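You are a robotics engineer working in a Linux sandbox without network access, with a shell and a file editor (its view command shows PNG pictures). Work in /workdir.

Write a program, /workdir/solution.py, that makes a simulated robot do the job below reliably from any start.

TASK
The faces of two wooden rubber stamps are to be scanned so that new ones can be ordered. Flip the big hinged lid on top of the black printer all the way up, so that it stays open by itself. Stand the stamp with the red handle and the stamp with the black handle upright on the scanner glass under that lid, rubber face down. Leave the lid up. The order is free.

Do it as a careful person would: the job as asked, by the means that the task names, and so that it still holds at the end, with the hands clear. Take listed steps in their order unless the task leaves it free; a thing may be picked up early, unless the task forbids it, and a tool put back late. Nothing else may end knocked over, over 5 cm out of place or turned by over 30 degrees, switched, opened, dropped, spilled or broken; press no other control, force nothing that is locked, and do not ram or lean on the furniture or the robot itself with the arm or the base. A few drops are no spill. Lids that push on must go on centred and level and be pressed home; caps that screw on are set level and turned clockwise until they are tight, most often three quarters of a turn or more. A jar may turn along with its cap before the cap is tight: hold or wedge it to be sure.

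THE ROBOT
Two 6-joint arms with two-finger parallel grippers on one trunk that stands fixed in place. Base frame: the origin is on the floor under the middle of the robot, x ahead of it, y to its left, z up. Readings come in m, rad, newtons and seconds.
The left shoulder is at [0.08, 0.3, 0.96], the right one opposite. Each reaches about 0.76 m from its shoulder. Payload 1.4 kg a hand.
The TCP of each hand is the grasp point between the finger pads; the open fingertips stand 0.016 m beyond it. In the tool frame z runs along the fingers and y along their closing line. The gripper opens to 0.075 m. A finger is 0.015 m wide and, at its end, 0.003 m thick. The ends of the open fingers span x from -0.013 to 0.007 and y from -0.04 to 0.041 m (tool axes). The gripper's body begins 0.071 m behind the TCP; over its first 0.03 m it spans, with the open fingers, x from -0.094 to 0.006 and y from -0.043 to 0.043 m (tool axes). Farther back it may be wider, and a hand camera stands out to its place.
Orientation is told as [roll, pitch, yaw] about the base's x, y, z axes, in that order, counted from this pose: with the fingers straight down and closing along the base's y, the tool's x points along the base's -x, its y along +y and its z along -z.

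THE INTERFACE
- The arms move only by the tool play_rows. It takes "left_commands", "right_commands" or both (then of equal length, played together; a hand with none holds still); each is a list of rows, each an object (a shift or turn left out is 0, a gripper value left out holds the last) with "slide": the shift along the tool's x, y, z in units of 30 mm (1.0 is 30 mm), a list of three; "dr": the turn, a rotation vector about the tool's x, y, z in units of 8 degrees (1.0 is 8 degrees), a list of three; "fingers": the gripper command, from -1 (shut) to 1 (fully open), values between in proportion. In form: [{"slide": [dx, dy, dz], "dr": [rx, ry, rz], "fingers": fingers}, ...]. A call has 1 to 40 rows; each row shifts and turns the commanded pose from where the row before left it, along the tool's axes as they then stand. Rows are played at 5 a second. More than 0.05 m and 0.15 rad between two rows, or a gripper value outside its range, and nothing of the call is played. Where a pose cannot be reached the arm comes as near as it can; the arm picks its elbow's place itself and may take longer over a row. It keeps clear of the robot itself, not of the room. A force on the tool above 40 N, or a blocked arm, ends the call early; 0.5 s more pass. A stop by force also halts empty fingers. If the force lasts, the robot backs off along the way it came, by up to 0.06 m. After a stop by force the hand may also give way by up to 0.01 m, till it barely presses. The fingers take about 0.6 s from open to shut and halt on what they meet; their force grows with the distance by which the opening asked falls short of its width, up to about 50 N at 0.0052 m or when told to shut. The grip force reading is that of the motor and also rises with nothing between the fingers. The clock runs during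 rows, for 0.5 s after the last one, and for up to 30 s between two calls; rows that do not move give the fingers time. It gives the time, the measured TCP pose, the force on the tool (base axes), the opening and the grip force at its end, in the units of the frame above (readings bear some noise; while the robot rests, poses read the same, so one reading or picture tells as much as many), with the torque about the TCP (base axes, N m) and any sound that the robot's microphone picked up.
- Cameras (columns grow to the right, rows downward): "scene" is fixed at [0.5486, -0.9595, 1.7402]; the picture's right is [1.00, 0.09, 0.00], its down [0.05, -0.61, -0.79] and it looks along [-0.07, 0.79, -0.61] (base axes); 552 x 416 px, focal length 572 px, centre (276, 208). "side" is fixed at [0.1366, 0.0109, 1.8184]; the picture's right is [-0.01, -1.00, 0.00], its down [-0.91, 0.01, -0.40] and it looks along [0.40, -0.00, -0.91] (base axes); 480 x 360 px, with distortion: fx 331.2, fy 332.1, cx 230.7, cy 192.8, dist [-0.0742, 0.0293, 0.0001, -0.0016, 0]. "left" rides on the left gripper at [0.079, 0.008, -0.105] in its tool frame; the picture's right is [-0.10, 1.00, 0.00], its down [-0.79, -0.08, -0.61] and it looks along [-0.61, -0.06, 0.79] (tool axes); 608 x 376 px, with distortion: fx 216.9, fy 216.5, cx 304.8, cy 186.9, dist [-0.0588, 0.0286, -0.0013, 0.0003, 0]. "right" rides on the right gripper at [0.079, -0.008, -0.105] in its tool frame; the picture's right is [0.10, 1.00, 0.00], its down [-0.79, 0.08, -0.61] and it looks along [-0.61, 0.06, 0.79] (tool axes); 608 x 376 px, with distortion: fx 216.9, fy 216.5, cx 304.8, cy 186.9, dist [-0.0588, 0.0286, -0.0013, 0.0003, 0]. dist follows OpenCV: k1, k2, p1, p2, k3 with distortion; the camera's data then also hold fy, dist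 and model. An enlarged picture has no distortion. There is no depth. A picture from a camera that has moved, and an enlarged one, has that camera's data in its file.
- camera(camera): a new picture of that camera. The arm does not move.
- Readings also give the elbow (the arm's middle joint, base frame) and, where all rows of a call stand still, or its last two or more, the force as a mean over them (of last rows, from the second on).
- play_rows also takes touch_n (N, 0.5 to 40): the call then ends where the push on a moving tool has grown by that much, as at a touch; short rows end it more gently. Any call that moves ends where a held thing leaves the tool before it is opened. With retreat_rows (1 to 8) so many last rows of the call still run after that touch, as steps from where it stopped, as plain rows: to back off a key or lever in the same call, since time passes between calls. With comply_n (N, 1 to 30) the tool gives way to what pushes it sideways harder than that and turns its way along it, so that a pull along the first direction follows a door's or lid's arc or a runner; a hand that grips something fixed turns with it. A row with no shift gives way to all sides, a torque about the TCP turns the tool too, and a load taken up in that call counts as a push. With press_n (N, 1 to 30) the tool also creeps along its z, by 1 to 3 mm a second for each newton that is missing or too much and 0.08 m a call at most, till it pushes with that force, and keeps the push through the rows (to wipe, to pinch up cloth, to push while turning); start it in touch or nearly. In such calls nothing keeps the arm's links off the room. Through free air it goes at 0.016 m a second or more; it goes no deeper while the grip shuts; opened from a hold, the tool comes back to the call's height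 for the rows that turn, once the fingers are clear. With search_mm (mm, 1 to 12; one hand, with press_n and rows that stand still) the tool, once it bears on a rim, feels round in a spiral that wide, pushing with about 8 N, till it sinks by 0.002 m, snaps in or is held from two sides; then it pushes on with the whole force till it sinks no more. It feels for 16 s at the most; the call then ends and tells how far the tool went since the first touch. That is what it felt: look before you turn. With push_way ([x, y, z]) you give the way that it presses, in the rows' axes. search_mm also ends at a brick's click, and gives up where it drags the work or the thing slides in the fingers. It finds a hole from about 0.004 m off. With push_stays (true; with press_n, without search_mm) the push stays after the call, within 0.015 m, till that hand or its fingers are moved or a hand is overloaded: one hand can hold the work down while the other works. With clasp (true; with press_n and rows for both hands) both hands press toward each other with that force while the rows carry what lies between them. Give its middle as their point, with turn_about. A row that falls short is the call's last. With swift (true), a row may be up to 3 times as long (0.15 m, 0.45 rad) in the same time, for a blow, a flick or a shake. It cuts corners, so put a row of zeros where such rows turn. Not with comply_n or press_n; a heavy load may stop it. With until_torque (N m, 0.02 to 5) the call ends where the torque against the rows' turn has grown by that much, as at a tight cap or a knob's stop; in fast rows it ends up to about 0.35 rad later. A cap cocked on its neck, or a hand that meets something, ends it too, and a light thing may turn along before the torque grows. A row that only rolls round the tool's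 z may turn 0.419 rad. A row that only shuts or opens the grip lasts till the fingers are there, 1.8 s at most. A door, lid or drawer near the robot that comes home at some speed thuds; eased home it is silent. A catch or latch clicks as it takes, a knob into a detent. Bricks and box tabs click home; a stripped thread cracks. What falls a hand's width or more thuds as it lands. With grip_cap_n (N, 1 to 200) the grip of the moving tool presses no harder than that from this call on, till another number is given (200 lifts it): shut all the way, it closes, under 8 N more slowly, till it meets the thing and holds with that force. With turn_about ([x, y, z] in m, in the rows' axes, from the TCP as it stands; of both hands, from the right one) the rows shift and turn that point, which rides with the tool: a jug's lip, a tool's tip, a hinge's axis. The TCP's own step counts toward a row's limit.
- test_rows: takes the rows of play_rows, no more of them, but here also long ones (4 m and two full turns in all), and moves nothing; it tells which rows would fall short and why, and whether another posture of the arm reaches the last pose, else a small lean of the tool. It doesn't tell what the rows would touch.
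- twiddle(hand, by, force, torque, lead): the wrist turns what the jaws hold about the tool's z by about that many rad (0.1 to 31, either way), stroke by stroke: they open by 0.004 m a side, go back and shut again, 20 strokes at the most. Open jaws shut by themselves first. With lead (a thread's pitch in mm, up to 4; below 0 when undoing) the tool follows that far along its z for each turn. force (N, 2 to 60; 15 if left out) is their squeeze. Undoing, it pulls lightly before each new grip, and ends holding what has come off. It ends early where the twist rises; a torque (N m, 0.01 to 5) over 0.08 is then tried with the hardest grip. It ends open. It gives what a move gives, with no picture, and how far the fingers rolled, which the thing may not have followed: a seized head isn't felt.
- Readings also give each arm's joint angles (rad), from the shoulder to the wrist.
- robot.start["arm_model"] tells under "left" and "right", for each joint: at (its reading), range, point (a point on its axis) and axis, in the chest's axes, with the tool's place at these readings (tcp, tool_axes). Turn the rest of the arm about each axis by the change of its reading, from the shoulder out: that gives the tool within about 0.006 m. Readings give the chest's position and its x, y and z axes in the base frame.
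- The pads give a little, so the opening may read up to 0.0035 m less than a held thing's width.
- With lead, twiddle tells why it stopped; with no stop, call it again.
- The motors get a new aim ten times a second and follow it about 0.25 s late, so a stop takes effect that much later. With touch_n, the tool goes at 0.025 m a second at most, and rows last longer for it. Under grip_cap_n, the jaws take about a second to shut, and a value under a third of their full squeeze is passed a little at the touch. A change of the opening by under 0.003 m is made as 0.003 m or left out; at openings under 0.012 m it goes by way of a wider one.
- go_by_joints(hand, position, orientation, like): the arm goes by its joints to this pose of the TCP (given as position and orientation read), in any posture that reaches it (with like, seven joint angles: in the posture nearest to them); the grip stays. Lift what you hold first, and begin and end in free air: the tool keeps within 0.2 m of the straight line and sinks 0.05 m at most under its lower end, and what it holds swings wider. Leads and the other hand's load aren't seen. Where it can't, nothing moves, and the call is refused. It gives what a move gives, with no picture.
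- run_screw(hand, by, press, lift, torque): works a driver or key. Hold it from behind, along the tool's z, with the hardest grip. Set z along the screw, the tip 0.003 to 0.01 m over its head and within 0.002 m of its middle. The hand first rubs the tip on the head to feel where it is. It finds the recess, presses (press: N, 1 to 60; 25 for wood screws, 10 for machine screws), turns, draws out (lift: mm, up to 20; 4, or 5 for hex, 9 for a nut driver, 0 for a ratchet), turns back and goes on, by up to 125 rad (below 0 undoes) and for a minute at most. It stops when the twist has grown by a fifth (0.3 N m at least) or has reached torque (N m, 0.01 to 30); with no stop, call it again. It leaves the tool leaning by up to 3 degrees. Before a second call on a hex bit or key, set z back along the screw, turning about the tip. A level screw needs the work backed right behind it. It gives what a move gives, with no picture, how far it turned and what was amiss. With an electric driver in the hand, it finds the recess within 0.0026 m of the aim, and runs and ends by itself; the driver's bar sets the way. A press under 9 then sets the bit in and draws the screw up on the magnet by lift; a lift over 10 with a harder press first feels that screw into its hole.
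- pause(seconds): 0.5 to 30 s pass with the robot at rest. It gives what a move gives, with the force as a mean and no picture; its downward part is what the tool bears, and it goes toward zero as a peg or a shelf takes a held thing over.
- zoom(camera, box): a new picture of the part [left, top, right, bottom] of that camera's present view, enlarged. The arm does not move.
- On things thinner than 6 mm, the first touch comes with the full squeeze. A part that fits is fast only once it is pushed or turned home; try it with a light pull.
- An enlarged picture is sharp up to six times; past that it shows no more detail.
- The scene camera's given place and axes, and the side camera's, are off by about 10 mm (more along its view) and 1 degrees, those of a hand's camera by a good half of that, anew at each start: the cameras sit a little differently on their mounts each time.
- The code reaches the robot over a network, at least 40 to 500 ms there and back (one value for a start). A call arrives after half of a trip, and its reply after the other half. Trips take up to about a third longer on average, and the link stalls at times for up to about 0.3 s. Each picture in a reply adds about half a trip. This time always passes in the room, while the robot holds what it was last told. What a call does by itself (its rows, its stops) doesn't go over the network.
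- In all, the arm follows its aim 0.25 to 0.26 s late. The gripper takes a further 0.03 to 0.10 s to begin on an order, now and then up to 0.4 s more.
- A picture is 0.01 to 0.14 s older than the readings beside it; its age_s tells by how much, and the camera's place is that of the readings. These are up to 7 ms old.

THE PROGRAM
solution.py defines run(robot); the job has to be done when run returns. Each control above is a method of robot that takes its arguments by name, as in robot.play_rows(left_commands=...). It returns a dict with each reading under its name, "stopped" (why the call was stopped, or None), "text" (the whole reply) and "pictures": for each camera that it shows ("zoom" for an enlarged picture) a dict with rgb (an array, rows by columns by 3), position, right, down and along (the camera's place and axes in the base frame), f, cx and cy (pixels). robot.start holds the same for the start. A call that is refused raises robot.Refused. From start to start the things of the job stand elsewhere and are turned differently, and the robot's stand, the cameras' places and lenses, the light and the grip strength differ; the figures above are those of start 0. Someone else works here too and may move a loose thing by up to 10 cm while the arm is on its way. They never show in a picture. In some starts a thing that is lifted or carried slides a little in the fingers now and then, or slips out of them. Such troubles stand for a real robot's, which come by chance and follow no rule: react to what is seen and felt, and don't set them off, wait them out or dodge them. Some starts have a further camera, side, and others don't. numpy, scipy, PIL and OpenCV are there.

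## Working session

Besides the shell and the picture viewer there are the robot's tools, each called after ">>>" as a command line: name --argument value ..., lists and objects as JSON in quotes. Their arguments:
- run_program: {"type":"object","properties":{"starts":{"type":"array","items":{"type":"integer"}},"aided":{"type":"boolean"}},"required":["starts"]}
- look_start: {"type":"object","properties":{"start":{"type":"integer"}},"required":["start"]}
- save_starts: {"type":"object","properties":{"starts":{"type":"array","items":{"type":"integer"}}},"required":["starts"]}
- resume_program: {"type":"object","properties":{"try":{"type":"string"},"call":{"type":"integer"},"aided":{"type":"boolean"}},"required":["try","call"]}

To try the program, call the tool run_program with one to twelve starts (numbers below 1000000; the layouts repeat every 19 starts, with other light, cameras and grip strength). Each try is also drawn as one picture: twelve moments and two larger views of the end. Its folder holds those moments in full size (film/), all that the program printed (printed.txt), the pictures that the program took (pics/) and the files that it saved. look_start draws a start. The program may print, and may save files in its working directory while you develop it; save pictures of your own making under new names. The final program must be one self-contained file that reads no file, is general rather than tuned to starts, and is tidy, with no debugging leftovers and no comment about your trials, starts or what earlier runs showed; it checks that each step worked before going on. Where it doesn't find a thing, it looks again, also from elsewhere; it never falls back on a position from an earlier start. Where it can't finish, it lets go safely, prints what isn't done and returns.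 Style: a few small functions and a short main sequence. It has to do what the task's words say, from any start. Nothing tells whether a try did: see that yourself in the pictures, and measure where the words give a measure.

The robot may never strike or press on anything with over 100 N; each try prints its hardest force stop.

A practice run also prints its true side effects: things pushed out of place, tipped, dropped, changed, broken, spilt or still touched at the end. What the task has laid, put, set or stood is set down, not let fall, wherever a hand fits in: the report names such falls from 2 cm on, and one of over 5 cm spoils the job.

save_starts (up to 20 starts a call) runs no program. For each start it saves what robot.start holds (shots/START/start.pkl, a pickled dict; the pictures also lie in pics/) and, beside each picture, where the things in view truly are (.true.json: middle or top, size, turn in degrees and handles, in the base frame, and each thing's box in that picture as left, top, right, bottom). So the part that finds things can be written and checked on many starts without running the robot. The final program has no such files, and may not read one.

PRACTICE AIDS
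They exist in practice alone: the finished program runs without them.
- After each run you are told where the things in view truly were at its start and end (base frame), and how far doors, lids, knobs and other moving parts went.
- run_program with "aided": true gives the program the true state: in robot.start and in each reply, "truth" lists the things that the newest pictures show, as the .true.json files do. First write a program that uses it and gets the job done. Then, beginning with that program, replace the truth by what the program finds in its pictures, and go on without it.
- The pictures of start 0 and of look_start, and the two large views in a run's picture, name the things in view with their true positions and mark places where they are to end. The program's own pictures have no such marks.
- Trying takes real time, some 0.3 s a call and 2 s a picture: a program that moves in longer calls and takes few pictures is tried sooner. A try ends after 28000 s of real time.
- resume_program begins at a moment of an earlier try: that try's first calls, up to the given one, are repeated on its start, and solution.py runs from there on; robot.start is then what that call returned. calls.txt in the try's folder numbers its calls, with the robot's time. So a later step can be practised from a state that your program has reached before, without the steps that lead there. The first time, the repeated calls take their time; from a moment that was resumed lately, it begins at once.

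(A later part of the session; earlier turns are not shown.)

>>> run_program --starts '[36,40,42,43,44,45,46,47]' --aided true

```text
start 36: the program ran to its end; ended at 173 s after 146 calls; force stops 0; side effects: none; picture: runs/025_start36/film.png
truly, at the start (base frame, m): scanner lid middle [0.714, -0.02, 0.855], turned to -0.0 degrees (shut 0.0, open 88.0); paid stamp middle [0.449, 0.249, 0.754], turned -60.0 degrees; scanner glass top [0.713, -0.02, 0.842], turned -90.0 degrees; true copy stamp middle [0.611, 0.412, 0.754], turned -62.0 degrees; printer power key middle [0.611, -0.204, 0.864], slid to -0.0 (shut 0.0, open 0.002); handwritten note middle [0.595, -0.354, 0.75], its own corners [[0.502, -0.402, 0.75], [0.676, -0.421, 0.75], [0.688, -0.306, 0.75], [0.514, -0.288, 0.75]], 100% lying open; printer copy key middle [0.637, -0.204, 0.864], slid to -0.0 (shut 0.0, open 0.002); printer test page key middle [0.663, -0.204, 0.864], slid to -0.0 (shut 0.0, open 0.002); usb lead middle [0.594, -0.493, 0.768]; printer head cleaning key middle [0.689, -0.204, 0.864], slid to -0.0 (shut 0.0, open 0.002); paper slip middle [0.474, -0.045, 0.72], its own corners [[0.465, -0.095, 0.72], [0.524, -0.03, 0.72], [0.484, 0.006, 0.72], [0.425, -0.059, 0.72]], 100% lying open; printer output flap middle [0.585, -0.052, 0.787], turned to 0.0 degrees (shut 0.0, open 88.0); calculator zero key middle [0.511, -0.587, 0.781], slid to -0.0 (shut 0.0, open 0.002); calculator point key middle [0.53, -0.59, 0.781], slid to -0.0 (shut 0.0, open 0.002); calculator double zero key middle [0.507, -0.607, 0.781], slid to -0.0 (shut 0.0, open 0.002); power strip switch middle [0.717, -0.381, 0.783], turned to 12.0 degrees (shut -12.0, open 12.0)
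truly, at the end (base frame, m): scanner lid middle [0.835, -0.019, 0.987], turned to 88.0 degrees (shut 0.0, open 88.0); paid stamp middle [0.668, 0.016, 0.876], turned -78.0 degrees; scanner glass top [0.721, -0.02, 0.842], turned -89.0 degrees; true copy stamp middle [0.7, 0.075, 0.876], turned -94.0 degrees; printer power key middle [0.621, -0.205, 0.864], slid to -0.0 (shut 0.0, open 0.002); printer copy key middle [0.647, -0.205, 0.864], slid to -0.0 (shut 0.0, open 0.002); handwritten note middle [0.595, -0.354, 0.75], its own corners [[0.502, -0.402, 0.75], [0.676, -0.421, 0.75], [0.688, -0.306, 0.75], [0.514, -0.288, 0.75]], 100% lying open; printer test page key middle [0.673, -0.205, 0.864], slid to -0.0 (shut 0.0, open 0.002); usb lead middle [0.594, -0.493, 0.768]; calculator zero key middle [0.511, -0.587, 0.781], slid to -0.0 (shut 0.0, open 0.002); printer head cleaning key middle [0.699, -0.205, 0.864], slid to -0.0 (shut 0.0, open 0.002); calculator point key middle [0.53, -0.59, 0.781], slid to -0.0 (shut 0.0, open 0.002); calculator double zero key middle [0.507, -0.607, 0.781], slid to -0.0 (shut 0.0, open 0.002); calculator all clear key middle [0.549, -0.594, 0.781], slid to -0.0 (shut 0.0, open 0.002); calculator one key middle [0.526, -0.611, 0.781], slid to -0.0 (shut 0.0, open 0.002); calculator clear entry key middle [0.567, -0.598, 0.781], slid to -0.0 (shut 0.0, open 0.002)
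truly, parts that move: scanner lid turns from 0 (shut) to 88 (open) degrees: -0 at the start, -0 to 88 on the way, 88 at the end; printer power key slides from 0 (shut) to 2 (open) mm: -0 at the start, -0 to -0 on the way, -0 at the end; printer copy key slides from 0 (shut) to 2 (open) mm: -0 at the start, -0 to -0 on the way, -0 at the end; printer test page key slides from 0 (shut) to 2 (open) mm: -0 at the start, -0 to -0 on the way, -0 at the end; printer head cleaning key slides from 0 (shut) to 2 (open) mm: -0 at the start, -0 to -0 on the way, -0 at the end; printer output flap turns from 0 (shut) to 88 (open) degrees: 0 at the start, 0 to 0 on the way, 0 at the end; calculator zero key slides from 0 (shut) to 2 (open) mm: -0 at the start, -0 to -0 on the way, -0 at the end; calculator point key slides from 0 (shut) to 2 (open) mm: -0 at the start, -0 to -0 on the way, -0 at the end

start 40: the program ran to its end; ended at 169 s after 144 calls; force stops 0; side effects: none; picture: runs/025_start40/film.png
truly, at the start (base frame, m): scanner lid middle [0.714, -0.12, 0.855], turned to -0.0 degrees (shut 0.0, open 88.0); paid stamp middle [0.41, 0.15, 0.754], turned 158.0 degrees; scanner glass top [0.713, -0.12, 0.842], turned -90.0 degrees; true copy stamp middle [0.592, 0.072, 0.754], turned -146.0 degrees; printer power key middle [0.611, -0.304, 0.864], slid to -0.0 (shut 0.0, open 0.002); paper slip middle [0.474, -0.145, 0.72], its own corners [[0.465, -0.195, 0.72], [0.524, -0.13, 0.72], [0.484, -0.094, 0.72], [0.425, -0.159, 0.72]], 100% lying open; printer copy key middle [0.637, -0.304, 0.864], slid to -0.0 (shut 0.0, open 0.002); printer output flap middle [0.585, -0.152, 0.787], turned to 0.0 degrees (shut 0.0, open 88.0); printer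 test page key middle [0.663, -0.304, 0.864], slid to -0.0 (shut 0.0, open 0.002); handwritten note middle [0.595, -0.454, 0.75], its own corners [[0.502, -0.502, 0.75], [0.676, -0.521, 0.75], [0.688, -0.406, 0.75], [0.514, -0.388, 0.75]], 100% lying open; printer head cleaning key middle [0.689, -0.304, 0.864], slid to -0.0 (shut 0.0, open 0.002); paper cassette middle [0.659, -0.152, 0.734], slid to 0.0 (shut 0.0, open 0.165); wad of copy paper middle [0.673, -0.152, 0.733], turned -90.0 degrees; usb lead middle [0.594, -0.593, 0.768]; power strip switch middle [0.717, -0.481, 0.783], turned to 12.0 degrees (shut -12.0, open 12.0); printer middle [0.731, -0.152, 0.794], turned -90.0 degrees
truly, at the end (base frame, m): scanner lid middle [0.821, -0.12, 0.985], turned to 81.6 degrees (shut 0.0, open 88.0); paid stamp middle [0.671, -0.081, 0.876], turned 154.0 degrees; scanner glass top [0.72, -0.121, 0.842], turned -89.0 degrees; true copy stamp middle [0.706, -0.03, 0.876], turned -150.0 degrees; printer power key middle [0.621, -0.307, 0.864], slid to -0.0 (shut 0.0, open 0.002); printer copy key middle [0.647, -0.307, 0.864], slid to -0.0 (shut 0.0, open 0.002); printer test page key middle [0.673, -0.306, 0.864], slid to -0.0 (shut 0.0, open 0.002); paper slip middle [0.474, -0.145, 0.72], its own corners [[0.465, -0.195, 0.72], [0.524, -0.13, 0.72], [0.484, -0.094, 0.72], [0.425, -0.159, 0.72]], 100% lying open; printer output flap middle [0.593, -0.155, 0.787], turned to 0.0 degrees (shut 0.0, open 88.0); printer head cleaning key middle [0.699, -0.306, 0.864], slid to -0.0 (shut 0.0, open 0.002); handwritten note middle [0.595, -0.454, 0.75], its own corners [[0.502, -0.502, 0.75], [0.676, -0.52, 0.75], [0.688, -0.406, 0.75], [0.514, -0.388, 0.75]], 100% lying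 open; usb lead middle [0.594, -0.593, 0.768]; paper cassette middle [0.667, -0.154, 0.734], slid to 0.0 (shut 0.0, open 0.165); power strip switch middle [0.717, -0.476, 0.783], turned to 12.0 degrees (shut -12.0, open 12.0); wad of copy paper middle [0.681, -0.154, 0.733], turned -89.0 degrees; calculator zero key middle [0.511, -0.687, 0.781], slid to -0.0 (shut 0.0, open 0.002)
truly, parts that move: scanner lid turns from 0 (shut) to 88 (open) degrees: -0 at the start, -0 to 81.6 on the way, 81.6 at the end; printer power key slides from 0 (shut) to 2 (open) mm: -0 at the start, -0 to -0 on the way, -0 at the end; printer copy key slides from 0 (shut) to 2 (open) mm: -0 at the start, -0 to -0 on the way, -0 at the end; printer output flap turns from 0 (shut) to 88 (open) degrees: 0 at the start, 0 to 0 on the way, 0 at the end; printer test page key slides from 0 (shut) to 2 (open) mm: -0 at the start, -0 to -0 on the way, -0 at the end; printer head cleaning key slides from 0 (shut) to 2 (open) mm: -0 at the start, -0 to -0 on the way, -0 at the end; paper cassette slides from 0 (shut) to 165 (open) mm: 0 at the start, 0 to 0 on the way, 0 at the end; power strip switch turns from -12 (shut) to 12 (open) degrees: 12 at the start, 12 to 12 on the way, 12 at the end

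start 42: the program ran to its end; ended at 206 s after 180 calls; force stops 0; side effects: none; picture: runs/025_start42/film.png
truly, at the start (base frame, m): scanner lid middle [0.714, -0.12, 0.855], turned to -0.0 degrees (shut 0.0, open 88.0); paid stamp middle [0.44, 0.084, 0.754], turned 40.0 degrees; scanner glass top [0.713, -0.12, 0.842], turned -90.0 degrees; true copy stamp middle [0.475, 0.162, 0.754], turned -30.0 degrees; printer power key middle [0.611, -0.304, 0.864], slid to -0.0 (shut 0.0, open 0.002); printer copy key middle [0.637, -0.304, 0.864], slid to -0.0 (shut 0.0, open 0.002); paper slip middle [0.474, -0.145, 0.72], its own corners [[0.465, -0.195, 0.72], [0.524, -0.13, 0.72], [0.484, -0.094, 0.72], [0.425, -0.159, 0.72]], 100% lying open; printer output flap middle [0.585, -0.152, 0.787], turned to 0.0 degrees (shut 0.0, open 88.0); printer test page key middle [0.663, -0.304, 0.864], slid to -0.0 (shut 0.0, open 0.002); handwritten note middle [0.595, -0.454, 0.75], its own corners [[0.502, -0.502, 0.75], [0.676, -0.521, 0.75], [0.688, -0.406, 0.75], [0.514, -0.388, 0.75]], 100% lying open; printer head cleaning key middle [0.689, -0.304, 0.864], slid to -0.0 (shut 0.0, open 0.002); paper cassette middle [0.659, -0.152, 0.734], slid to 0.0 (shut 0.0, open 0.165); wad of copy paper middle [0.673, -0.152, 0.733], turned -90.0 degrees; usb lead middle [0.594, -0.593, 0.768]; power strip switch middle [0.717, -0.481, 0.783], turned to 12.0 degrees (shut -12.0, open 12.0); printer middle [0.731, -0.152, 0.794], turned -90.0 degrees
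truly, at the end (base frame, m): scanner lid middle [0.829, -0.119, 0.987], turned to 88.0 degrees (shut 0.0, open 88.0); paid stamp middle [0.7, -0.041, 0.876], turned 41.0 degrees; scanner glass top [0.715, -0.121, 0.842], turned -90.0 degrees; true copy stamp middle [0.658, -0.091, 0.876], turned -45.0 degrees; printer power key middle [0.614, -0.305, 0.864], slid to -0.0 (shut 0.0, open 0.002); printer copy key middle [0.64, -0.305, 0.864], slid to -0.0 (shut 0.0, open 0.002); printer test page key middle [0.666, -0.305, 0.864], slid to -0.0 (shut 0.0, open 0.002); printer output flap middle [0.587, -0.154, 0.787], turned to 0.0 degrees (shut 0.0, open 88.0); paper slip middle [0.474, -0.145, 0.72], its own corners [[0.465, -0.195, 0.72], [0.524, -0.13, 0.72], [0.484, -0.094, 0.72], [0.425, -0.159, 0.72]], 100% lying open; printer head cleaning key middle [0.692, -0.305, 0.864], slid to -0.0 (shut 0.0, open 0.002); handwritten note middle [0.595, -0.454, 0.75], its own corners [[0.502, -0.502, 0.75], [0.676, -0.521, 0.75], [0.688, -0.406, 0.75], [0.514, -0.388, 0.75]], 100% lying open; usb lead middle [0.594, -0.593, 0.768]; paper cassette middle [0.661, -0.153, 0.734], slid to 0.0 (shut 0.0, open 0.165); power strip switch middle [0.717, -0.481, 0.783], turned to 12.0 degrees (shut -12.0, open 12.0); wad of copy paper middle [0.675, -0.153, 0.733], turned -90.0 degrees; calculator zero key middle [0.511, -0.687, 0.781], slid to -0.0 (shut 0.0, open 0.002)
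truly, parts that move: scanner lid turns from 0 (shut) to 88 (open) degrees: -0 at the start, -0 to 88 on the way, 88 at the end; printer power key slides from 0 (shut) to 2 (open) mm: -0 at the start, -0 to -0 on the way, -0 at the end; printer copy key slides from 0 (shut) to 2 (open) mm: -0 at the start, -0 to -0 on the way, -0 at the end; printer output flap turns from 0 (shut) to 88 (open) degrees: 0 at the start, 0 to 0 on the way, 0 at the end; printer test page key slides from 0 (shut) to 2 (open) mm: -0 at the start, -0 to -0 on the way, -0 at the end; printer head cleaning key slides from 0 (shut) to 2 (open) mm: -0 at the start, -0 to -0 on the way, -0 at the end; paper cassette slides from 0 (shut) to 165 (open) mm: 0 at the start, 0 to 0 on the way, 0 at the end; power strip switch turns from -12 (shut) to 12 (open) degrees: 12 at the start, 12 to 12 on the way, 12 at the end

start 43: the program ran to its end; ended at 179 s after 147 calls; force stops 0; side effects: none; picture: runs/025_start43/film.png
truly, at the start (base frame, m): scanner lid middle [0.714, -0.07, 0.855], turned to -0.0 degrees (shut 0.0, open 88.0); paid stamp middle [0.593, 0.191, 0.754], turned 108.0 degrees; scanner glass top [0.713, -0.07, 0.842], turned -90.0 degrees; true copy stamp middle [0.501, 0.214, 0.754], turned -96.0 degrees; printer power key middle [0.611, -0.254, 0.864], slid to -0.0 (shut 0.0, open 0.002); printer copy key middle [0.637, -0.254, 0.864], slid to -0.0 (shut 0.0, open 0.002); handwritten note middle [0.595, -0.404, 0.75], its own corners [[0.502, -0.452, 0.75], [0.676, -0.471, 0.75], [0.688, -0.356, 0.75], [0.514, -0.338, 0.75]], 100% lying open; printer test page key middle [0.663, -0.254, 0.864], slid to -0.0 (shut 0.0, open 0.002); paper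 slip middle [0.474, -0.095, 0.72], its own corners [[0.465, -0.145, 0.72], [0.524, -0.08, 0.72], [0.484, -0.044, 0.72], [0.425, -0.109, 0.72]], 100% lying open; printer output flap middle [0.585, -0.102, 0.787], turned to 0.0 degrees (shut 0.0, open 88.0); printer head cleaning key middle [0.689, -0.254, 0.864], slid to -0.0 (shut 0.0, open 0.002); usb lead middle [0.594, -0.543, 0.768]; power strip switch middle [0.717, -0.431, 0.783], turned to 12.0 degrees (shut -12.0, open 12.0); paper cassette middle [0.659, -0.102, 0.734], slid to 0.0 (shut 0.0, open 0.165); calculator zero key middle [0.511, -0.637, 0.781], slid to -0.0 (shut 0.0, open 0.002); wad of copy paper middle [0.673, -0.102, 0.733], turned -90.0 degrees
truly, at the end (base frame, m): scanner lid middle [0.827, -0.069, 0.986], turned to 85.4 degrees (shut 0.0, open 88.0); paid stamp middle [0.695, 0.022, 0.876], turned 95.0 degrees; scanner glass top [0.718, -0.071, 0.842], turned -90.0 degrees; true copy stamp middle [0.657, -0.036, 0.876], turned -114.0 degrees; printer power key middle [0.617, -0.256, 0.864], slid to -0.0 (shut 0.0, open 0.002); printer copy key middle [0.643, -0.255, 0.864], slid to -0.0 (shut 0.0, open 0.002); printer test page key middle [0.669, -0.255, 0.864], slid to -0.0 (shut 0.0, open 0.002); handwritten note middle [0.595, -0.404, 0.75], its own corners [[0.502, -0.452, 0.75], [0.676, -0.471, 0.75], [0.688, -0.356, 0.75], [0.514, -0.338, 0.75]], 100% lying open; printer head cleaning key middle [0.695, -0.255, 0.864], slid to -0.0 (shut 0.0, open 0.002); paper slip middle [0.474, -0.095, 0.72], its own corners [[0.465, -0.145, 0.72], [0.524, -0.08, 0.72], [0.484, -0.044, 0.72], [0.425, -0.109, 0.72]], 100% lying open; printer output flap middle [0.591, -0.104, 0.787], turned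 to 0.0 degrees (shut 0.0, open 88.0); usb lead middle [0.594, -0.543, 0.768]; calculator zero key middle [0.511, -0.637, 0.781], slid to -0.0 (shut 0.0, open 0.002); calculator point key middle [0.53, -0.64, 0.781], slid to -0.0 (shut 0.0, open 0.002); power strip switch middle [0.717, -0.431, 0.783], turned to 12.0 degrees (shut -12.0, open 12.0); calculator double zero key middle [0.507, -0.657, 0.781], slid to -0.0 (shut 0.0, open 0.002)
truly, parts that move: scanner lid turns from 0 (shut) to 88 (open) degrees: -0 at the start, -0 to 85.4 on the way, 85.4 at the end; printer power key slides from 0 (shut) to 2 (open) mm: -0 at the start, -0 to -0 on the way, -0 at the end; printer copy key slides from 0 (shut) to 2 (open) mm: -0 at the start, -0 to -0 on the way, -0 at the end; printer test page key slides from 0 (shut) to 2 (open) mm: -0 at the start, -0 to -0 on the way, -0 at the end; printer output flap turns from 0 (shut) to 88 (open) degrees: 0 at the start, 0 to 0 on the way, 0 at the end; printer head cleaning key slides from 0 (shut) to 2 (open) mm: -0 at the start, -0 to -0 on the way, -0 at the end; power strip switch turns from -12 (shut) to 12 (open) degrees: 12 at the start, 12 to 12 on the way, 12 at the end; paper cassette slides from 0 (shut) to 165 (open) mm: 0 at the start, 0 to 0 on the way, 0 at the end

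start 44: the program ran to its end; ended at 215 s after 145 calls; force stops 0; side effects: none; picture: runs/025_start44/film.png
truly, at the start (base frame, m): scanner lid middle [0.664, -0.07, 0.855], turned to -0.0 degrees (shut 0.0, open 88.0); paid stamp middle [0.502, 0.243, 0.754], turned 14.0 degrees; scanner glass top [0.663, -0.07, 0.842], turned -90.0 degrees; true copy stamp middle [0.412, 0.216, 0.754], turned -128.0 degrees; printer power key middle [0.561, -0.254, 0.864], slid to -0.0 (shut 0.0, open 0.002); printer copy key middle [0.587, -0.254, 0.864], slid to -0.0 (shut 0.0, open 0.002); printer test page key middle [0.613, -0.254, 0.864], slid to -0.0 (shut 0.0, open 0.002); handwritten note middle [0.545, -0.404, 0.75], its own corners [[0.452, -0.452, 0.75], [0.626, -0.471, 0.75], [0.638, -0.356, 0.75], [0.464, -0.338, 0.75]], 100% lying open; printer head cleaning key middle [0.639, -0.254, 0.864], slid to -0.0 (shut 0.0, open 0.002); printer output flap middle [0.535, -0.102, 0.787], turned to 0.0 degrees (shut 0.0, open 88.0); paper slip middle [0.424, -0.095, 0.72], its own corners [[0.415, -0.145, 0.72], [0.474, -0.08, 0.72], [0.434, -0.044, 0.72], [0.375, -0.109, 0.72]], 100% lying open; usb lead middle [0.544, -0.543, 0.768]; power strip switch middle [0.667, -0.431, 0.783], turned to 12.0 degrees (shut -12.0, open 12.0); paper cassette middle [0.609, -0.102, 0.734], slid to 0.0 (shut 0.0, open 0.165); wad of copy paper middle [0.623, -0.102, 0.733], turned -90.0 degrees; printer plug middle [0.711, -0.421, 0.784], turned 12.0 degrees
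truly, at the end (base frame, m): scanner lid middle [0.782, -0.069, 0.987], turned to 88.0 degrees (shut 0.0, open 88.0); paid stamp middle [0.651, 0.019, 0.876], turned -1.0 degrees; scanner glass top [0.667, -0.07, 0.842], turned -90.0 degrees; true copy stamp middle [0.616, -0.043, 0.876], turned -148.0 degrees; printer power key middle [0.567, -0.255, 0.864], slid to -0.0 (shut 0.0, open 0.002); printer copy key middle [0.593, -0.255, 0.864], slid to -0.0 (shut 0.0, open 0.002); printer test page key middle [0.619, -0.255, 0.864], slid to -0.0 (shut 0.0, open 0.002); printer head cleaning key middle [0.645, -0.254, 0.864], slid to -0.0 (shut 0.0, open 0.002); handwritten note middle [0.545, -0.404, 0.75], its own corners [[0.452, -0.452, 0.75], [0.626, -0.471, 0.75], [0.638, -0.356, 0.75], [0.464, -0.338, 0.75]], 100% lying open; printer output flap middle [0.54, -0.103, 0.787], turned to 0.0 degrees (shut 0.0, open 88.0); paper slip middle [0.424, -0.095, 0.72], its own corners [[0.415, -0.145, 0.72], [0.474, -0.08, 0.72], [0.434, -0.044, 0.72], [0.375, -0.109, 0.72]], 100% lying open; usb lead middle [0.544, -0.543, 0.768]; power strip switch middle [0.667, -0.431, 0.783], turned to 12.0 degrees (shut -12.0, open 12.0); calculator zero key middle [0.461, -0.637, 0.781], slid to -0.0 (shut 0.0, open 0.002); calculator point key middle [0.48, -0.64, 0.781], slid to -0.0 (shut 0.0, open 0.002); printer plug middle [0.711, -0.421, 0.784], turned 12.0 degrees
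truly, parts that move: scanner lid turns from 0 (shut) to 88 (open) degrees: -0 at the start, -0 to 88 on the way, 88 at the end; printer power key slides from 0 (shut) to 2 (open) mm: -0 at the start, -0 to -0 on the way, -0 at the end; printer copy key slides from 0 (shut) to 2 (open) mm: -0 at the start, -0 to -0 on the way, -0 at the end; printer test page key slides from 0 (shut) to 2 (open) mm: -0 at the start, -0 to -0 on the way, -0 at the end; printer head cleaning key slides from 0 (shut) to 2 (open) mm: -0 at the start, -0 to -0 on the way, -0 at the end; printer output flap turns from 0 (shut) to 88 (open) degrees: 0 at the start, 0 to 0 on the way, 0 at the end; power strip switch turns from -12 (shut) to 12 (open) degrees: 12 at the start, 12 to 12 on the way, 12 at the end; paper cassette slides from 0 (shut) to 165 (open) mm: 0 at the start, 0 to 0 on the way, 0 at the end

start 45: the program ran to its end; ended at 167 s after 145 calls; force stops 0; side effects: none; picture: runs/025_start45/film.png
truly, at the start (base frame, m): scanner lid middle [0.664, -0.07, 0.855], turned to -0.0 degrees (shut 0.0, open 88.0); paid stamp middle [0.505, 0.155, 0.754], turned 93.0 degrees; scanner glass top [0.663, -0.07, 0.842], turned -90.0 degrees; true copy stamp middle [0.428, 0.283, 0.754], turned 63.0 degrees; printer power key middle [0.561, -0.254, 0.864], slid to -0.0 (shut 0.0, open 0.002); printer copy key middle [0.587, -0.254, 0.864], slid to -0.0 (shut 0.0, open 0.002); printer test page key middle [0.613, -0.254, 0.864], slid to -0.0 (shut 0.0, open 0.002); handwritten note middle [0.545, -0.404, 0.75], its own corners [[0.452, -0.452, 0.75], [0.626, -0.471, 0.75], [0.638, -0.356, 0.75], [0.464, -0.338, 0.75]], 100% lying open; printer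 head cleaning key middle [0.639, -0.254, 0.864], slid to -0.0 (shut 0.0, open 0.002); printer output flap middle [0.535, -0.102, 0.787], turned to 0.0 degrees (shut 0.0, open 88.0); paper slip middle [0.424, -0.095, 0.72], its own corners [[0.415, -0.145, 0.72], [0.474, -0.08, 0.72], [0.434, -0.044, 0.72], [0.375, -0.109, 0.72]], 100% lying open; usb lead middle [0.544, -0.543, 0.768]; power strip switch middle [0.667, -0.431, 0.783], turned to 12.0 degrees (shut -12.0, open 12.0); paper cassette middle [0.609, -0.102, 0.734], slid to 0.0 (shut 0.0, open 0.165); wad of copy paper middle [0.623, -0.102, 0.733], turned -90.0 degrees; printer plug middle [0.711, -0.421, 0.784], turned 12.0 degrees
truly, at the end (base frame, m): scanner lid middle [0.78, -0.069, 0.987], turned to 88.0 degrees (shut 0.0, open 88.0); paid stamp middle [0.65, 0.016, 0.876], turned 85.0 degrees; scanner glass top [0.665, -0.071, 0.842], turned -90.0 degrees; true copy stamp middle [0.619, -0.043, 0.876], turned 33.0 degrees; printer power key middle [0.564, -0.255, 0.864], slid to -0.0 (shut 0.0, open 0.002); printer copy key middle [0.59, -0.255, 0.864], slid to -0.0 (shut 0.0, open 0.002); printer test page key middle [0.616, -0.255, 0.864], slid to -0.0 (shut 0.0, open 0.002); printer head cleaning key middle [0.642, -0.255, 0.864], slid to -0.0 (shut 0.0, open 0.002); handwritten note middle [0.545, -0.404, 0.75], its own corners [[0.452, -0.452, 0.75], [0.626, -0.471, 0.75], [0.638, -0.356, 0.75], [0.464, -0.338, 0.75]], 100% lying open; printer output flap middle [0.538, -0.103, 0.787], turned to 0.0 degrees (shut 0.0, open 88.0); paper slip middle [0.424, -0.095, 0.72], its own corners [[0.415, -0.145, 0.72], [0.474, -0.08, 0.72], [0.434, -0.044, 0.72], [0.375, -0.109, 0.72]], 100% lying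 open; usb lead middle [0.544, -0.543, 0.768]; power strip switch middle [0.667, -0.431, 0.783], turned to 12.0 degrees (shut -12.0, open 12.0); calculator zero key middle [0.461, -0.637, 0.781], slid to -0.0 (shut 0.0, open 0.002); calculator point key middle [0.48, -0.64, 0.781], slid to -0.0 (shut 0.0, open 0.002); printer plug middle [0.711, -0.421, 0.784], turned 12.0 degrees
truly, parts that move: scanner lid turns from 0 (shut) to 88 (open) degrees: -0 at the start, -0 to 88 on the way, 88 at the end; printer power key slides from 0 (shut) to 2 (open) mm: -0 at the start, -0 to -0 on the way, -0 at the end; printer copy key slides from 0 (shut) to 2 (open) mm: -0 at the start, -0 to -0 on the way, -0 at the end; printer test page key slides from 0 (shut) to 2 (open) mm: -0 at the start, -0 to -0 on the way, -0 at the end; printer head cleaning key slides from 0 (shut) to 2 (open) mm: -0 at the start, -0 to -0 on the way, -0 at the end; printer output flap turns from 0 (shut) to 88 (open) degrees: 0 at the start, 0 to 0 on the way, 0 at the end; power strip switch turns from -12 (shut) to 12 (open) degrees: 12 at the start, 12 to 12 on the way, 12 at the end; paper cassette slides from 0 (shut) to 165 (open) mm: 0 at the start, 0 to 0 on the way, 0 at the end

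start 46: the program ran to its end; ended at 266 s after 166 calls; force stops 0; side effects: paid stamp tipped; true copy stamp tipped; paid stamp was dropped, not set down; true copy stamp was dropped, not set down; printer lid was not taken as far as it goes; paid stamp was let fall 10 cm into its place; picture: runs/025_start46/film.png
truly, at the start (base frame, m): scanner lid middle [0.714, -0.12, 0.855], turned to -0.0 degrees (shut 0.0, open 88.0); paid stamp middle [0.433, 0.215, 0.754], turned 44.0 degrees; scanner glass top [0.713, -0.12, 0.842], turned -90.0 degrees; true copy stamp middle [0.533, 0.302, 0.754], turned 100.0 degrees; printer power key middle [0.611, -0.304, 0.864], slid to -0.0 (shut 0.0, open 0.002); paper slip middle [0.474, -0.145, 0.72], its own corners [[0.465, -0.195, 0.72], [0.524, -0.13, 0.72], [0.484, -0.094, 0.72], [0.425, -0.159, 0.72]], 100% lying open; printer copy key middle [0.637, -0.304, 0.864], slid to -0.0 (shut 0.0, open 0.002); printer output flap middle [0.585, -0.152, 0.787], turned to 0.0 degrees (shut 0.0, open 88.0); printer test page key middle [0.663, -0.304, 0.864], slid to -0.0 (shut 0.0, open 0.002); handwritten note middle [0.595, -0.454, 0.75], its own corners [[0.502, -0.502, 0.75], [0.676, -0.521, 0.75], [0.688, -0.406, 0.75], [0.514, -0.388, 0.75]], 100% lying open; printer head cleaning key middle [0.689, -0.304, 0.864], slid to -0.0 (shut 0.0, open 0.002); paper cassette middle [0.659, -0.152, 0.734], slid to 0.0 (shut 0.0, open 0.165); wad of copy paper middle [0.673, -0.152, 0.733], turned -90.0 degrees; usb lead middle [0.594, -0.593, 0.768]; power strip switch middle [0.717, -0.481, 0.783], turned to 12.0 degrees (shut -12.0, open 12.0); printer middle [0.731, -0.152, 0.794], turned -90.0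 degrees
truly, at the end (base frame, m): scanner lid middle [0.777, -0.121, 0.965], turned to 58.3 degrees (shut 0.0, open 88.0); paid stamp middle [0.783, -0.039, 0.855], turned 79.0 degrees; scanner glass top [0.723, -0.122, 0.842], turned -90.0 degrees; true copy stamp middle [0.71, -0.128, 0.855], turned 81.0 degrees; printer power key middle [0.621, -0.306, 0.864], slid to -0.0 (shut 0.0, open 0.002); printer copy key middle [0.647, -0.306, 0.864], slid to -0.0 (shut 0.0, open 0.002); printer test page key middle [0.673, -0.306, 0.864], slid to -0.0 (shut 0.0, open 0.002); paper slip middle [0.474, -0.145, 0.72], its own corners [[0.465, -0.195, 0.72], [0.524, -0.13, 0.72], [0.484, -0.094, 0.72], [0.425, -0.159, 0.72]], 100% lying open; printer output flap middle [0.595, -0.154, 0.787], turned to 0.0 degrees (shut 0.0, open 88.0); printer head cleaning key middle [0.699, -0.306, 0.864], slid to -0.0 (shut 0.0, open 0.002); handwritten note middle [0.595, -0.454, 0.75], its own corners [[0.502, -0.502, 0.75], [0.676, -0.52, 0.75], [0.688, -0.406, 0.75], [0.514, -0.388, 0.75]], 100% lying open; usb lead middle [0.594, -0.593, 0.768]; paper cassette middle [0.669, -0.154, 0.734], slid to 0.0 (shut 0.0, open 0.165); power strip switch middle [0.717, -0.476, 0.783], turned to 12.0 degrees (shut -12.0, open 12.0); wad of copy paper middle [0.683, -0.154, 0.733], turned -90.0 degrees
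truly, parts that move: scanner lid turns from 0 (shut) to 88 (open) degrees: -0 at the start, -0 to 58.3 on the way, 58.3 at the end; printer power key slides from 0 (shut) to 2 (open) mm: -0 at the start, -0 to -0 on the way, -0 at the end; printer copy key slides from 0 (shut) to 2 (open) mm: -0 at the start, -0 to -0 on the way, -0 at the end; printer output flap turns from 0 (shut) to 88 (open) degrees: 0 at the start, 0 to 0 on the way, 0 at the end; printer test page key slides from 0 (shut) to 2 (open) mm: -0 at the start, -0 to -0 on the way, -0 at the end; printer head cleaning key slides from 0 (shut) to 2 (open) mm: -0 at the start, -0 to -0 on the way, -0 at the end; paper cassette slides from 0 (shut) to 165 (open) mm: 0 at the start, 0 to 0 on the way, 0 at the end; power strip switch turns from -12 (shut) to 12 (open) degrees: 12 at the start, 12 to 12 on the way, 12 at the end
Not done: not on the glass: the stamp with the black and the red handle

start 47: the program ran to its end; ended at 222 s after 159 calls; force stops 0; side effects: none; picture: runs/025_start47/film.png
truly, at the start (base frame, m): scanner lid middle [0.714, -0.07, 0.855], turned to -0.0 degrees (shut 0.0, open 88.0); paid stamp middle [0.463, 0.246, 0.754], turned -36.0 degrees; scanner glass top [0.713, -0.07, 0.842], turned -90.0 degrees; true copy stamp middle [0.582, 0.153, 0.754], turned -24.0 degrees; printer power key middle [0.611, -0.254, 0.864], slid to -0.0 (shut 0.0, open 0.002); printer copy key middle [0.637, -0.254, 0.864], slid to -0.0 (shut 0.0, open 0.002); handwritten note middle [0.595, -0.404, 0.75], its own corners [[0.502, -0.452, 0.75], [0.676, -0.471, 0.75], [0.688, -0.356, 0.75], [0.514, -0.338, 0.75]], 100% lying open; printer test page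 key middle [0.663, -0.254, 0.864], slid to -0.0 (shut 0.0, open 0.002); paper slip middle [0.474, -0.095, 0.72], its own corners [[0.465, -0.145, 0.72], [0.524, -0.08, 0.72], [0.484, -0.044, 0.72], [0.425, -0.109, 0.72]], 100% lying open; printer output flap middle [0.585, -0.102, 0.787], turned to 0.0 degrees (shut 0.0, open 88.0); printer head cleaning key middle [0.689, -0.254, 0.864], slid to -0.0 (shut 0.0, open 0.002); usb lead middle [0.594, -0.543, 0.768]; power strip switch middle [0.717, -0.431, 0.783], turned to 12.0 degrees (shut -12.0, open 12.0); paper cassette middle [0.659, -0.102, 0.734], slid to 0.0 (shut 0.0, open 0.165); calculator zero key middle [0.511, -0.637, 0.781], slid to -0.0 (shut 0.0, open 0.002); wad of copy paper middle [0.673, -0.102, 0.733], turned -90.0 degrees
truly, at the end (base frame, m): scanner lid middle [0.831, -0.069, 0.987], turned to 88.0 degrees (shut 0.0, open 88.0); paid stamp middle [0.653, -0.035, 0.876], turned -59.0 degrees; scanner glass top [0.717, -0.072, 0.842], turned -89.0 degrees; true copy stamp middle [0.697, 0.017, 0.876], turned -33.0 degrees; printer power key middle [0.618, -0.257, 0.864], slid to -0.0 (shut 0.0, open 0.002); printer copy key middle [0.644, -0.257, 0.864], slid to -0.0 (shut 0.0, open 0.002); printer test page key middle [0.67, -0.256, 0.864], slid to -0.0 (shut 0.0, open 0.002); handwritten note middle [0.595, -0.404, 0.75], its own corners [[0.502, -0.452, 0.75], [0.676, -0.471, 0.75], [0.688, -0.356, 0.75], [0.514, -0.338, 0.75]], 100% lying open; printer head cleaning key middle [0.696, -0.256, 0.864], slid to -0.0 (shut 0.0, open 0.002); printer output flap middle [0.59, -0.106, 0.787], turned to 0.0 degrees (shut 0.0, open 88.0); paper slip middle [0.474, -0.095, 0.72], its own corners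 [[0.465, -0.145, 0.72], [0.524, -0.08, 0.72], [0.484, -0.044, 0.72], [0.425, -0.109, 0.72]], 100% lying open; usb lead middle [0.594, -0.543, 0.768]; calculator zero key middle [0.511, -0.637, 0.781], slid to -0.0 (shut 0.0, open 0.002); calculator point key middle [0.53, -0.64, 0.781], slid to -0.0 (shut 0.0, open 0.002); power strip switch middle [0.717, -0.431, 0.783], turned to 12.0 degrees (shut -12.0, open 12.0); calculator double zero key middle [0.507, -0.657, 0.781], slid to -0.0 (shut 0.0, open 0.002)
truly, parts that move: scanner lid turns from 0 (shut) to 88 (open) degrees: -0 at the start, -0 to 88 on the way, 88 at the end; printer power key slides from 0 (shut) to 2 (open) mm: -0 at the start, -0 to -0 on the way, -0 at the end; printer copy key slides from 0 (shut) to 2 (open) mm: -0 at the start, -0 to -0 on the way, -0 at the end; printer test page key slides from 0 (shut) to 2 (open) mm: -0 at the start, -0 to -0 on the way, -0 at the end; printer output flap turns from 0 (shut) to 88 (open) degrees: 0 at the start, 0 to 0 on the way, 0 at the end; printer head cleaning key slides from 0 (shut) to 2 (open) mm: -0 at the start, -0 to -0 on the way, -0 at the end; power strip switch turns from -12 (shut) to 12 (open) degrees: 12 at the start, 12 to 12 on the way, 12 at the end; paper cassette slides from 0 (shut) to 165 (open) mm: 0 at the start, 0 to 0 on the way, 0 at the end
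```

```bash
cd /workdir && cat > dev/ll.sh <<'E'
#!/bin/bash
# lid log
for r in "$@"; do echo "### $r"; sed -n '/== touch_edge/,/lid_stands/p' runs/$r/log.txt | sed -E 's/ \| (paid|true).*//; s/  +/ /g; s/stopped in row ([0-9]+) \(right hand\): the force on the tool changed by as much as was asked; the/TOUCH\1/; s/ w 0\.0[0-9]*//; s/swing_lid/sw/; s/prise_lid/pr/; s/piv \[([0-9.]+),[^]]*\]/\1/' | awk '/^pr/{last=$0; n++; next} {if(last!=""){print n" x "last; last=""; n=0} print}' | cut -c1-${W:-190}; done
E
chmod +x dev/ll.sh; dev/ll.sh 025_start40 025_start43 025_start46 025_start42
```

```text
### 025_start40
== touch_edge 0.006986079918014811
14 x pr:442 t57 [ 0.0522 -0.0855 0.1181] e [ -6.4 -1. -47.5] [-3. 10. -0.] F [ 0. 1. -5.] el99 lid 33.8 0.846
== pr True
sw:462 t58 [ 0.0558 -0.0838 0.1295] e [ -5. -1.4 -13.4] [-1. 2. -2.] F [-4. -1. -4.] el96 lid 35.8 0.846
sw:463 t60 [ 0.076 -0.0836 0.1529] e [-13.9 -0.3 30.3] [-1. -2. -4.] F [-20. -2. 6.] el87 lid 43.1 0.846
sw:467 t62 [ 0.1351 -0.0817 0.2055] e [-5. 12.4 11.3] [ 0. -1. 1.] F [-10. 1. 2.] el92 lid 61.3 0.846
sw:467 t64 [ 0.1944 -0.1003 0.1991] e [-6. 11.4 25.5] [-0. -3. 1.] F [-8. 0. 2.] el74 lid 74.8 0.846
sw:473 t69 [ 0.2225 -0.1066 0.1848] e [-18. 2.7 18.2] [-0. -2. -0.] F [2. 1. 0.] el62 TOUCH24 lid 81.6 0.846
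sw:473 t70 [ 0.2226 -0.1064 0.1851] e [-35.5 3.4 18.5] [-0. -2. -0.] F [ 0. 0. -0.] el62 TOUCH3 lid 81.6 0.846
sw:476 t72 [ 0.2243 -0.1113 0.1677] e [ 0.4 2.7 -11.4] [-0. 1. 0.] F [ 1. 0. -2.] el62 lid 81.6 0.846
== sw True
open_lid:491 t74 [ 0.1652 -0.1132 0.1572] e [ 1.4 -1.8 -10.1] [-0. 1. -0.] F [ 8. -1. -2.] el88 lid 81.6 0.846
open_lid:492 t76 [-0.061 -0.0852 0.1058] e [ -0.1 -1.1 -10.7] [-1. 1. 0.] F [ 2. 1. -2.] el111 lid 81.6 0.846
open_lid:496 t79 [ 0.3839 -0.3216 1.0009] e [ 3.9 -1.6 1. ] [-1. -0. 0.] F [ 3. -0. 1.] el114 lid 81.6 0.846
lid_stands:406 t81 [0.4237 0.2819 1.0485] e [ 3.7 1.9 -1.5] [1. 0. 0.] F [1. 1. 0.] el123 lid 81.6 0.846
### 025_start43
== touch_edge -0.011859535013749435
15 x pr:442 t54 [ 0.0359 -0.0882 0.1402] e [ -1.7 1.8 -44.3] [-3. 7. -0.] F [ 2. 2. -4.] el91 lid 36.7 0.844
== pr True
sw:462 t55 [ 0.0385 -0.0868 0.1384] e [ -4.6 -0.2 -24.2] [-2. 3. -1.] F [-8. -2. -4.] el88 lid 36.8 0.844
sw:463 t57 [ 0.0609 -0.0831 0.1241] e [-8.3 1.4 -5.7] [-1. 2. -1.] F [-12. -3. -1.] el81 lid 37.5 0.844
sw:467 t59 [ 0.0984 -0.0844 0.1401] e [ 1. 7.6 -53.5] [-2. 8. -0.] F [ 2. 3. -4.] el92 lid 46.6 0.844
sw:467 t60 [ 0.1276 -0.0871 0.1669] e [ -2.8 15.5 -36.1] [-1. 7. 2.] F [-16. -0. -1.] el87 lid 59.3 0.844
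sw:467 t61 [ 0.1638 -0.0894 0.1885] e [-5.7 25.5 -6.5] [-1. 2. 4.] F [-16. 0. -0.] el76 lid 73.0 0.844
sw:467 t62 [ 0.1764 -0.0902 0.1931] e [-7.5 27.8 3.6] [-0. -0. 4.] F [-14. 2. 1.] el70 lid 77.3 0.844
sw:473 t68 [ 0.2018 -0.0879 0.1979] e [-20.4 21. 23. ] [ 0. -3. 3.] F [ 2. -0. -0.] el57 TOUCH25 lid 85.4 0.844
sw:473 t70 [ 0.2019 -0.0882 0.1979] e [-37.2 20.7 23. ] [ 0. -3. 3.] F [1. 0. 1.] el57 TOUCH3 lid 85.4 0.844
sw:476 t72 [ 0.2063 -0.1059 0.1757] e [ 0.3 0.7 -11.3] [0. 1. 0.] F [-3. -0. -2.] el56 lid 85.4 0.844
== sw True
open_lid:491 t74 [ 0.1487 -0.1089 0.165 ] e [ 2.9 -2.6 -10.1] [-0. 2. -1.] F [10. 2. -2.] el84 lid 85.4 0.844
open_lid:492 t76 [-0.0594 -0.0845 0.1149] e [ 1.5 0.8 -9.5] [-0. 1. -0.] F [-2. -2. -4.] el97 lid 85.4 0.844
open_lid:496 t79 [ 0.3813 -0.3194 1.0016] e [1.3 0.6 1.7] [-0. -0. -0.] F [4. 2. 2.] el115 lid 85.4 0.844
lid_stands:406 t81 [0.4206 0.2817 1.0503] e [0.6 1.7 0.3] [ 0. 0. -0.] F [-1. 0. 0.] el123 lid 85.4 0.844
### 025_start46
== touch_edge 0.007784151457110601
15 x pr:442 t75 [ 0.0604 -0.0836 0.1802] e [-3. 1. -6.8] [-0. 1. 0.] F [-2. -1. 0.] el98 lid 35.9 0.845
== pr True
sw:462 t77 [ 0.0687 -0.0779 0.1973] e [ 0.3 2.2 -6.9] [-0. 0. -0.] F [ 5. 3. -2.] el86 lid 35.9 0.845
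sw:463 t79 [ 0.1174 -0.0848 0.1576] e [-4.3 1.4 3.3] [ 0. -1. 0.] F [-13. -4. -0.] el74 lid 35.9 0.845
sw:467 t81 [ 0.1647 -0.1007 0.1959] e [-2.6 2.7 4.2] [0. 0. 0.] F [0. 0. 0.] el83 lid 35.6 0.845
sw:467 t83 [ 0.2008 -0.1113 0.1822] e [-2.9 1.9 6.8] [-0. -1. -0.] F [-11. 0. 1.] el71 lid 35.6 0.845
sw:473 t91 [ 0.2436 -0.1062 0.1747] e [-2.6 3. 9.2] [-0. -1. -0.] F [-9. -1. 0.] el47 lid 35.6 0.845
sw:473 t94 [ 0.2556 -0.1067 0.1778] e [-2.7 2.6 12.2] [-0. -1. -0.] F [-10. -1. 1.] el36 lid 35.6 0.845
sw:473 t95 [ 0.2556 -0.1068 0.1779] e [-2.7 2.5 12.3] [-0. -1. -0.] F [-10. -1. -0.] el36 lid 35.6 0.845
sw:476 t97 [ 0.2561 -0.1086 0.1725] e [-1.1 6.1 3.2] [-0. -1. 1.] F [-0. 1. -0.] el35 lid 35.3 0.845
== sw True
open_lid:491 t99 [ 0.1974 -0.1103 0.1611] e [ 1.7 -1.5 -11. ] [-0. 1. -0.] F [ 9. 1. -1.] el74 lid 32.8 0.845
open_lid:492 t102 [-0.06 -0.083 0.1093] e [ 0.4 1.2 -6.7] [-0. 1. 0.] F [ 5. 1. -2.] el111 lid 32.6 0.845
open_lid:496 t106 [ 0.383 -0.3178 1.0012] e [3.1 2.2 1.2] [-0. -1. 0.] F [-1. 1. -1.] el116 lid 32.6 0.845
lid_stands:406 t108 [0.4201 0.281 1.0499] e [ 0.1 1. -0.1] [-0. 0. 0.] F [-0. 1. 0.] el123 lid 32.6 0.845
### 025_start42
== touch_edge 0.005875147334984987
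11 x pr:442 t52 [ 0.0165 -0.0875 0.0146] e [ -30.8 -1.9 -106.1] [-8. 20. 0.] F [-0. 0. 1.] el103 stopped in row 2 (right hand): the arm was blocked (hand on something outside); the comman li
== pr True
sw:462 t53 [ 0.0266 -0.084 0.0307] e [-1.5 -2.4 -9.1] [-0. 2. -0.] F [-1. 0. 2.] el110 lid 12.1 0.841
sw:463 t54 [ 0.0523 -0.0822 0.0256] e [ -4.9 -0.4 -12.7] [-0. 2. 0.] F [-8. -3. 1.] el101 lid 12.1 0.841
sw:467 t56 [ 0.0588 -0.0834 0.0502] e [ -9.5 -0.5 -63.9] [-2. 9. -0.] F [-2. 2. -9.] el101 lid 18.2 0.841
sw:467 t58 [ 0.0745 -0.0834 0.093 ] e [ -4. -0.6 -61.8] [-2. 9. -1.] F [ 0. 3. -8.] el101 lid 30.5 0.841
sw:467 t59 [ 0.0982 -0.084 0.1319] e [ -0.8 0.5 -59.5] [-1. 8. -1.] F [-5. 0. -6.] el100 lid 43.0 0.841
sw:467 t60 [ 0.1353 -0.0851 0.1693] e [ -0.5 10.1 -34.4] [1. 6. 2.] F [-9. 0. -2.] el92 lid 58.5 0.841
sw:467 t62 [ 0.1812 -0.0888 0.1926] e [-2.2 20.8 2.1] [0. 0. 3.] F [-13. 2. 2.] el78 lid 74.1 0.841
sw:473 t65 [ 0.1903 -0.0868 0.1941] e [-37.1 22.1 25.1] [ 1. -5. 3.] F [ 1. 0. -0.] el74 TOUCH12 lid 77.2 0.841
sw:473 t66 [ 0.1917 -0.0873 0.1946] e [-44.7 22. 25.8] [ 1. -5. 3.] F [4. 1. 1.] el74 TOUCH5 lid 77.2 0.841
sw:476 t68 [ 0.1948 -0.0994 0.1831] e [ 0.1 -2.1 -6.2] [-0. -0. -0.] F [-7. -1. -1.] el72 lid 77.2 0.841
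== sw False
open_lid:491 t70 [ 0.1369 -0.1038 0.173 ] e [ 2.6 -4. -9.5] [-0. 2. -1.] F [ 7. 1. -1.] el95 lid 77.2 0.841
open_lid:492 t72 [-0.0607 -0.0862 0.1107] e [ 0. -1.5 -7. ] [-1. 1. -0.] F [ 3. 0. -2.] el109 lid 77.2 0.841
touch_edge:424 t74 [-0.0556 -0.0991 0.0297] e [-0.8 0.2 6.8] [ 0. -0. -1.] F [0. 1. 3.] el120 lid 77.2 0.841
touch_edge:425 t75 [-0.0486 -0.0996 -0.0127] e [-2.6 -0.1 3.5] [-0. 0. -1.] F [-4. -1. 4.] el120 lid 77.2 0.841
touch_edge:427 t76 [-0.0383 -0.0995 -0.0121] e [-2.5 -0.2 4. ] [ 0. -0. -1.] F [-4. -1. 1.] el118 lid 77.2 0.841
touch_edge:427 t78 [-0.0335 -0.0989 -0.0121] e [-1.8 0.4 4. ] [ 0. -0. -1.] F [-3. -1. 1.] el117 lid 77.2 0.841
touch_edge:427 t78 [-0.0297 -0.0998 -0.0111] e [-2.1 -0.5 5. ] [ 0. -1. -1.] F [-5. -1. 2.] el116 lid 77.2 0.841
touch_edge:427 t79 [-0.026 -0.0992 -0.011 ] e [-2.4 0.1 5.1] [ 0. -1. -1.] F [-5. -1. 2.] el115 lid 77.2 0.841
touch_edge:427 t80 [-0.0222 -0.0984 -0.0112] e [-2.5 0.9 4.9] [ 0. -1. -1.] F [-4. -1. 1.] el114 lid 77.2 0.841
touch_edge:427 t81 [-0.0182 -0.0984 -0.0116] e [-2.5 0.9 4.5] [ 0. -0. -1.] F [-3. -2. 1.] el113 lid 77.2 0.841
touch_edge:427 t82 [-0.0142 -0.0983 -0.0109] e [-2.5 1. 5.2] [ 0. -1. -1.] F [-4. -2. 1.] el112 lid 77.2 0.841
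touch_edge:427 t83 [-0.0097 -0.0982 -0.0103] e [-2. 1.1 5.8] [ 0. -1. -1.] F [-5. -1. 2.] el111 lid 77.2 0.841
touch_edge:427 t84 [-0.0065 -0.0988 -0.0116] e [-2.8 0.6 4.5] [ 0. -0. -1.] F [-6. -1. 2.] el110 lid 77.2 0.841
touch_edge:427 t85 [-0.002 -0.0994 -0.0108] e [-2.4 -0.1 5.3] [ 0. -1. -1.] F [-3. -0. 1.] el109 lid 77.2 0.841
touch_edge:427 t86 [ 0.002 -0.0983 -0.0114] e [-2.4 1. 4.7] [ 0. -1. -1.] F [-5. -1. 2.] el108 lid 77.2 0.841
touch_edge:427 t87 [ 0.0063 -0.0989 -0.0104] e [-2.1 0.4 5.7] [ 0. -1. -1.] F [-4. -2. 1.] el107 lid 77.2 0.841
touch_edge:427 t88 [ 0.0102 -0.0978 -0.0105] e [-2.1 1.5 5.6] [ 0. -1. -1.] F [-5. -0. 2.] el106 lid 77.2 0.841
touch_edge:427 t89 [ 0.014 -0.0981 -0.0101] e [-2.3 1.2 6. ] [ 0. -1. -1.] F [-5. -1. 1.] el105 lid 77.2 0.841
touch_edge:427 t90 [ 0.0184 -0.0979 -0.0099] e [-1.9 1.4 6.2] [ 0. -1. -1.] F [-5. -2. 2.] el103 lid 77.2 0.841
touch_edge:427 t91 [ 0.0218 -0.098 -0.0105] e [-2.5 1.3 5.6] [ 0. -1. -1.] F [-5. -1. 0.] el103 lid 77.2 0.841
touch_edge:427 t92 [ 0.0263 -0.0985 -0.01 ] e [-2.1 0.8 6.1] [ 0. -1. -1.] F [-4. -1. 2.] el101 lid 77.2 0.841
touch_edge:427 t93 [ 0.0308 -0.0983 -0.0093] e [-1.6 1. 6.8] [ 0. -1. -1.] F [-5. -0. 2.] el100 lid 77.2 0.841
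touch_edge:427 t94 [ 0.0346 -0.0979 -0.0099] e [-1.6 1.4 6.2] [ 0. -1. -1.] F [-4. -2. 1.] el99 lid 77.2 0.841
touch_edge:427 t95 [ 0.0383 -0.098 -0.0093] e [-2. 1.3 6.8] [ 0. -1. -1.] F [-5. -2. 2.] el98 lid 77.2 0.841
touch_edge:427 t96 [ 0.0425 -0.0985 -0.0097] e [-1.8 0.8 6.4] [ 0. -1. -1.] F [-5. -2. 1.] el96 lid 77.2 0.841
== touch_edge None
sw:462 t97 [ 0.0579 -0.0933 0.0266] e [ 2. -1.2 8.1] [ 1. -0. -1.] F [-0. -0. 4.] el103 lid 77.2 0.841
sw:463 t98 [ 0.0563 -0.0967 0.0346] e [-1.9 -0. -7. ] [-0. 1. -0.] F [ 6. 1. -4.] el102 lid 77.2 0.841
sw:467 t101 [ 0.074 -0.095 0.1132] e [ -1.2 2. -13.4] [-1. 2. -1.] F [ 1. 1. -1.] el100 lid 77.2 0.841
sw:467 t102 [ 0.1116 -0.1003 0.1498] e [ -0.7 1.8 -11.3] [-0. 1. -1.] F [ 2. 1. -0.] el98 lid 77.2 0.841
sw:467 t104 [ 0.1557 -0.1131 0.1745] e [-1.8 1.4 4.8] [ 0. 0. -0.] F [-5. 1. 1.] el88 lid 77.2 0.841
sw:467 t105 [ 0.1978 -0.1233 0.1764] e [-3.7 2.5 9.3] [-0. -0. -1.] F [-12. -1. 1.] el74 lid 77.9 0.841
sw:473 t112 [ 0.2304 -0.1225 0.1844] e [-13.3 2.7 16.7] [-0. -2. -1.] F [-2. -0. 0.] el57 TOUCH30 lid 88.0 0.841
sw:473 t113 [ 0.2305 -0.1224 0.1845] e [-26.3 3.2 16.8] [-0. -2. -1.] F [-0. 0. -1.] el57 TOUCH3 lid 88.0 0.841
sw:476 t114 [ 0.2306 -0.1234 0.1843] e [-1.6 3.8 4. ] [-0. -2. 0.] F [-1. 1. -0.] el57 lid 88.0 0.841
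== sw True
open_lid:491 t116 [ 0.1729 -0.125 0.1723] e [ 2.9 -1.5 -11.5] [-0. 1. -0.] F [ 6. 0. -1.] el84 lid 88.0 0.841
open_lid:492 t118 [-0.0612 -0.0879 0.1087] e [-0.5 -3.2 -9. ] [-1. 1. 0.] F [-2. -3. -4.] el110 lid 88.0 0.841
open_lid:496 t121 [ 0.3829 -0.3214 1.0014] e [ 2.9 -1.4 1.5] [-0. -0. 1.] F [3. 0. 1.] el115 lid 88.0 0.841
lid_stands:406 t123 [0.4215 0.2825 1.0484] e [ 1.5 2.5 -1.6] [1. 1. 0.] F [ 1. -0. 0.] el123 lid 88.0 0.841
```

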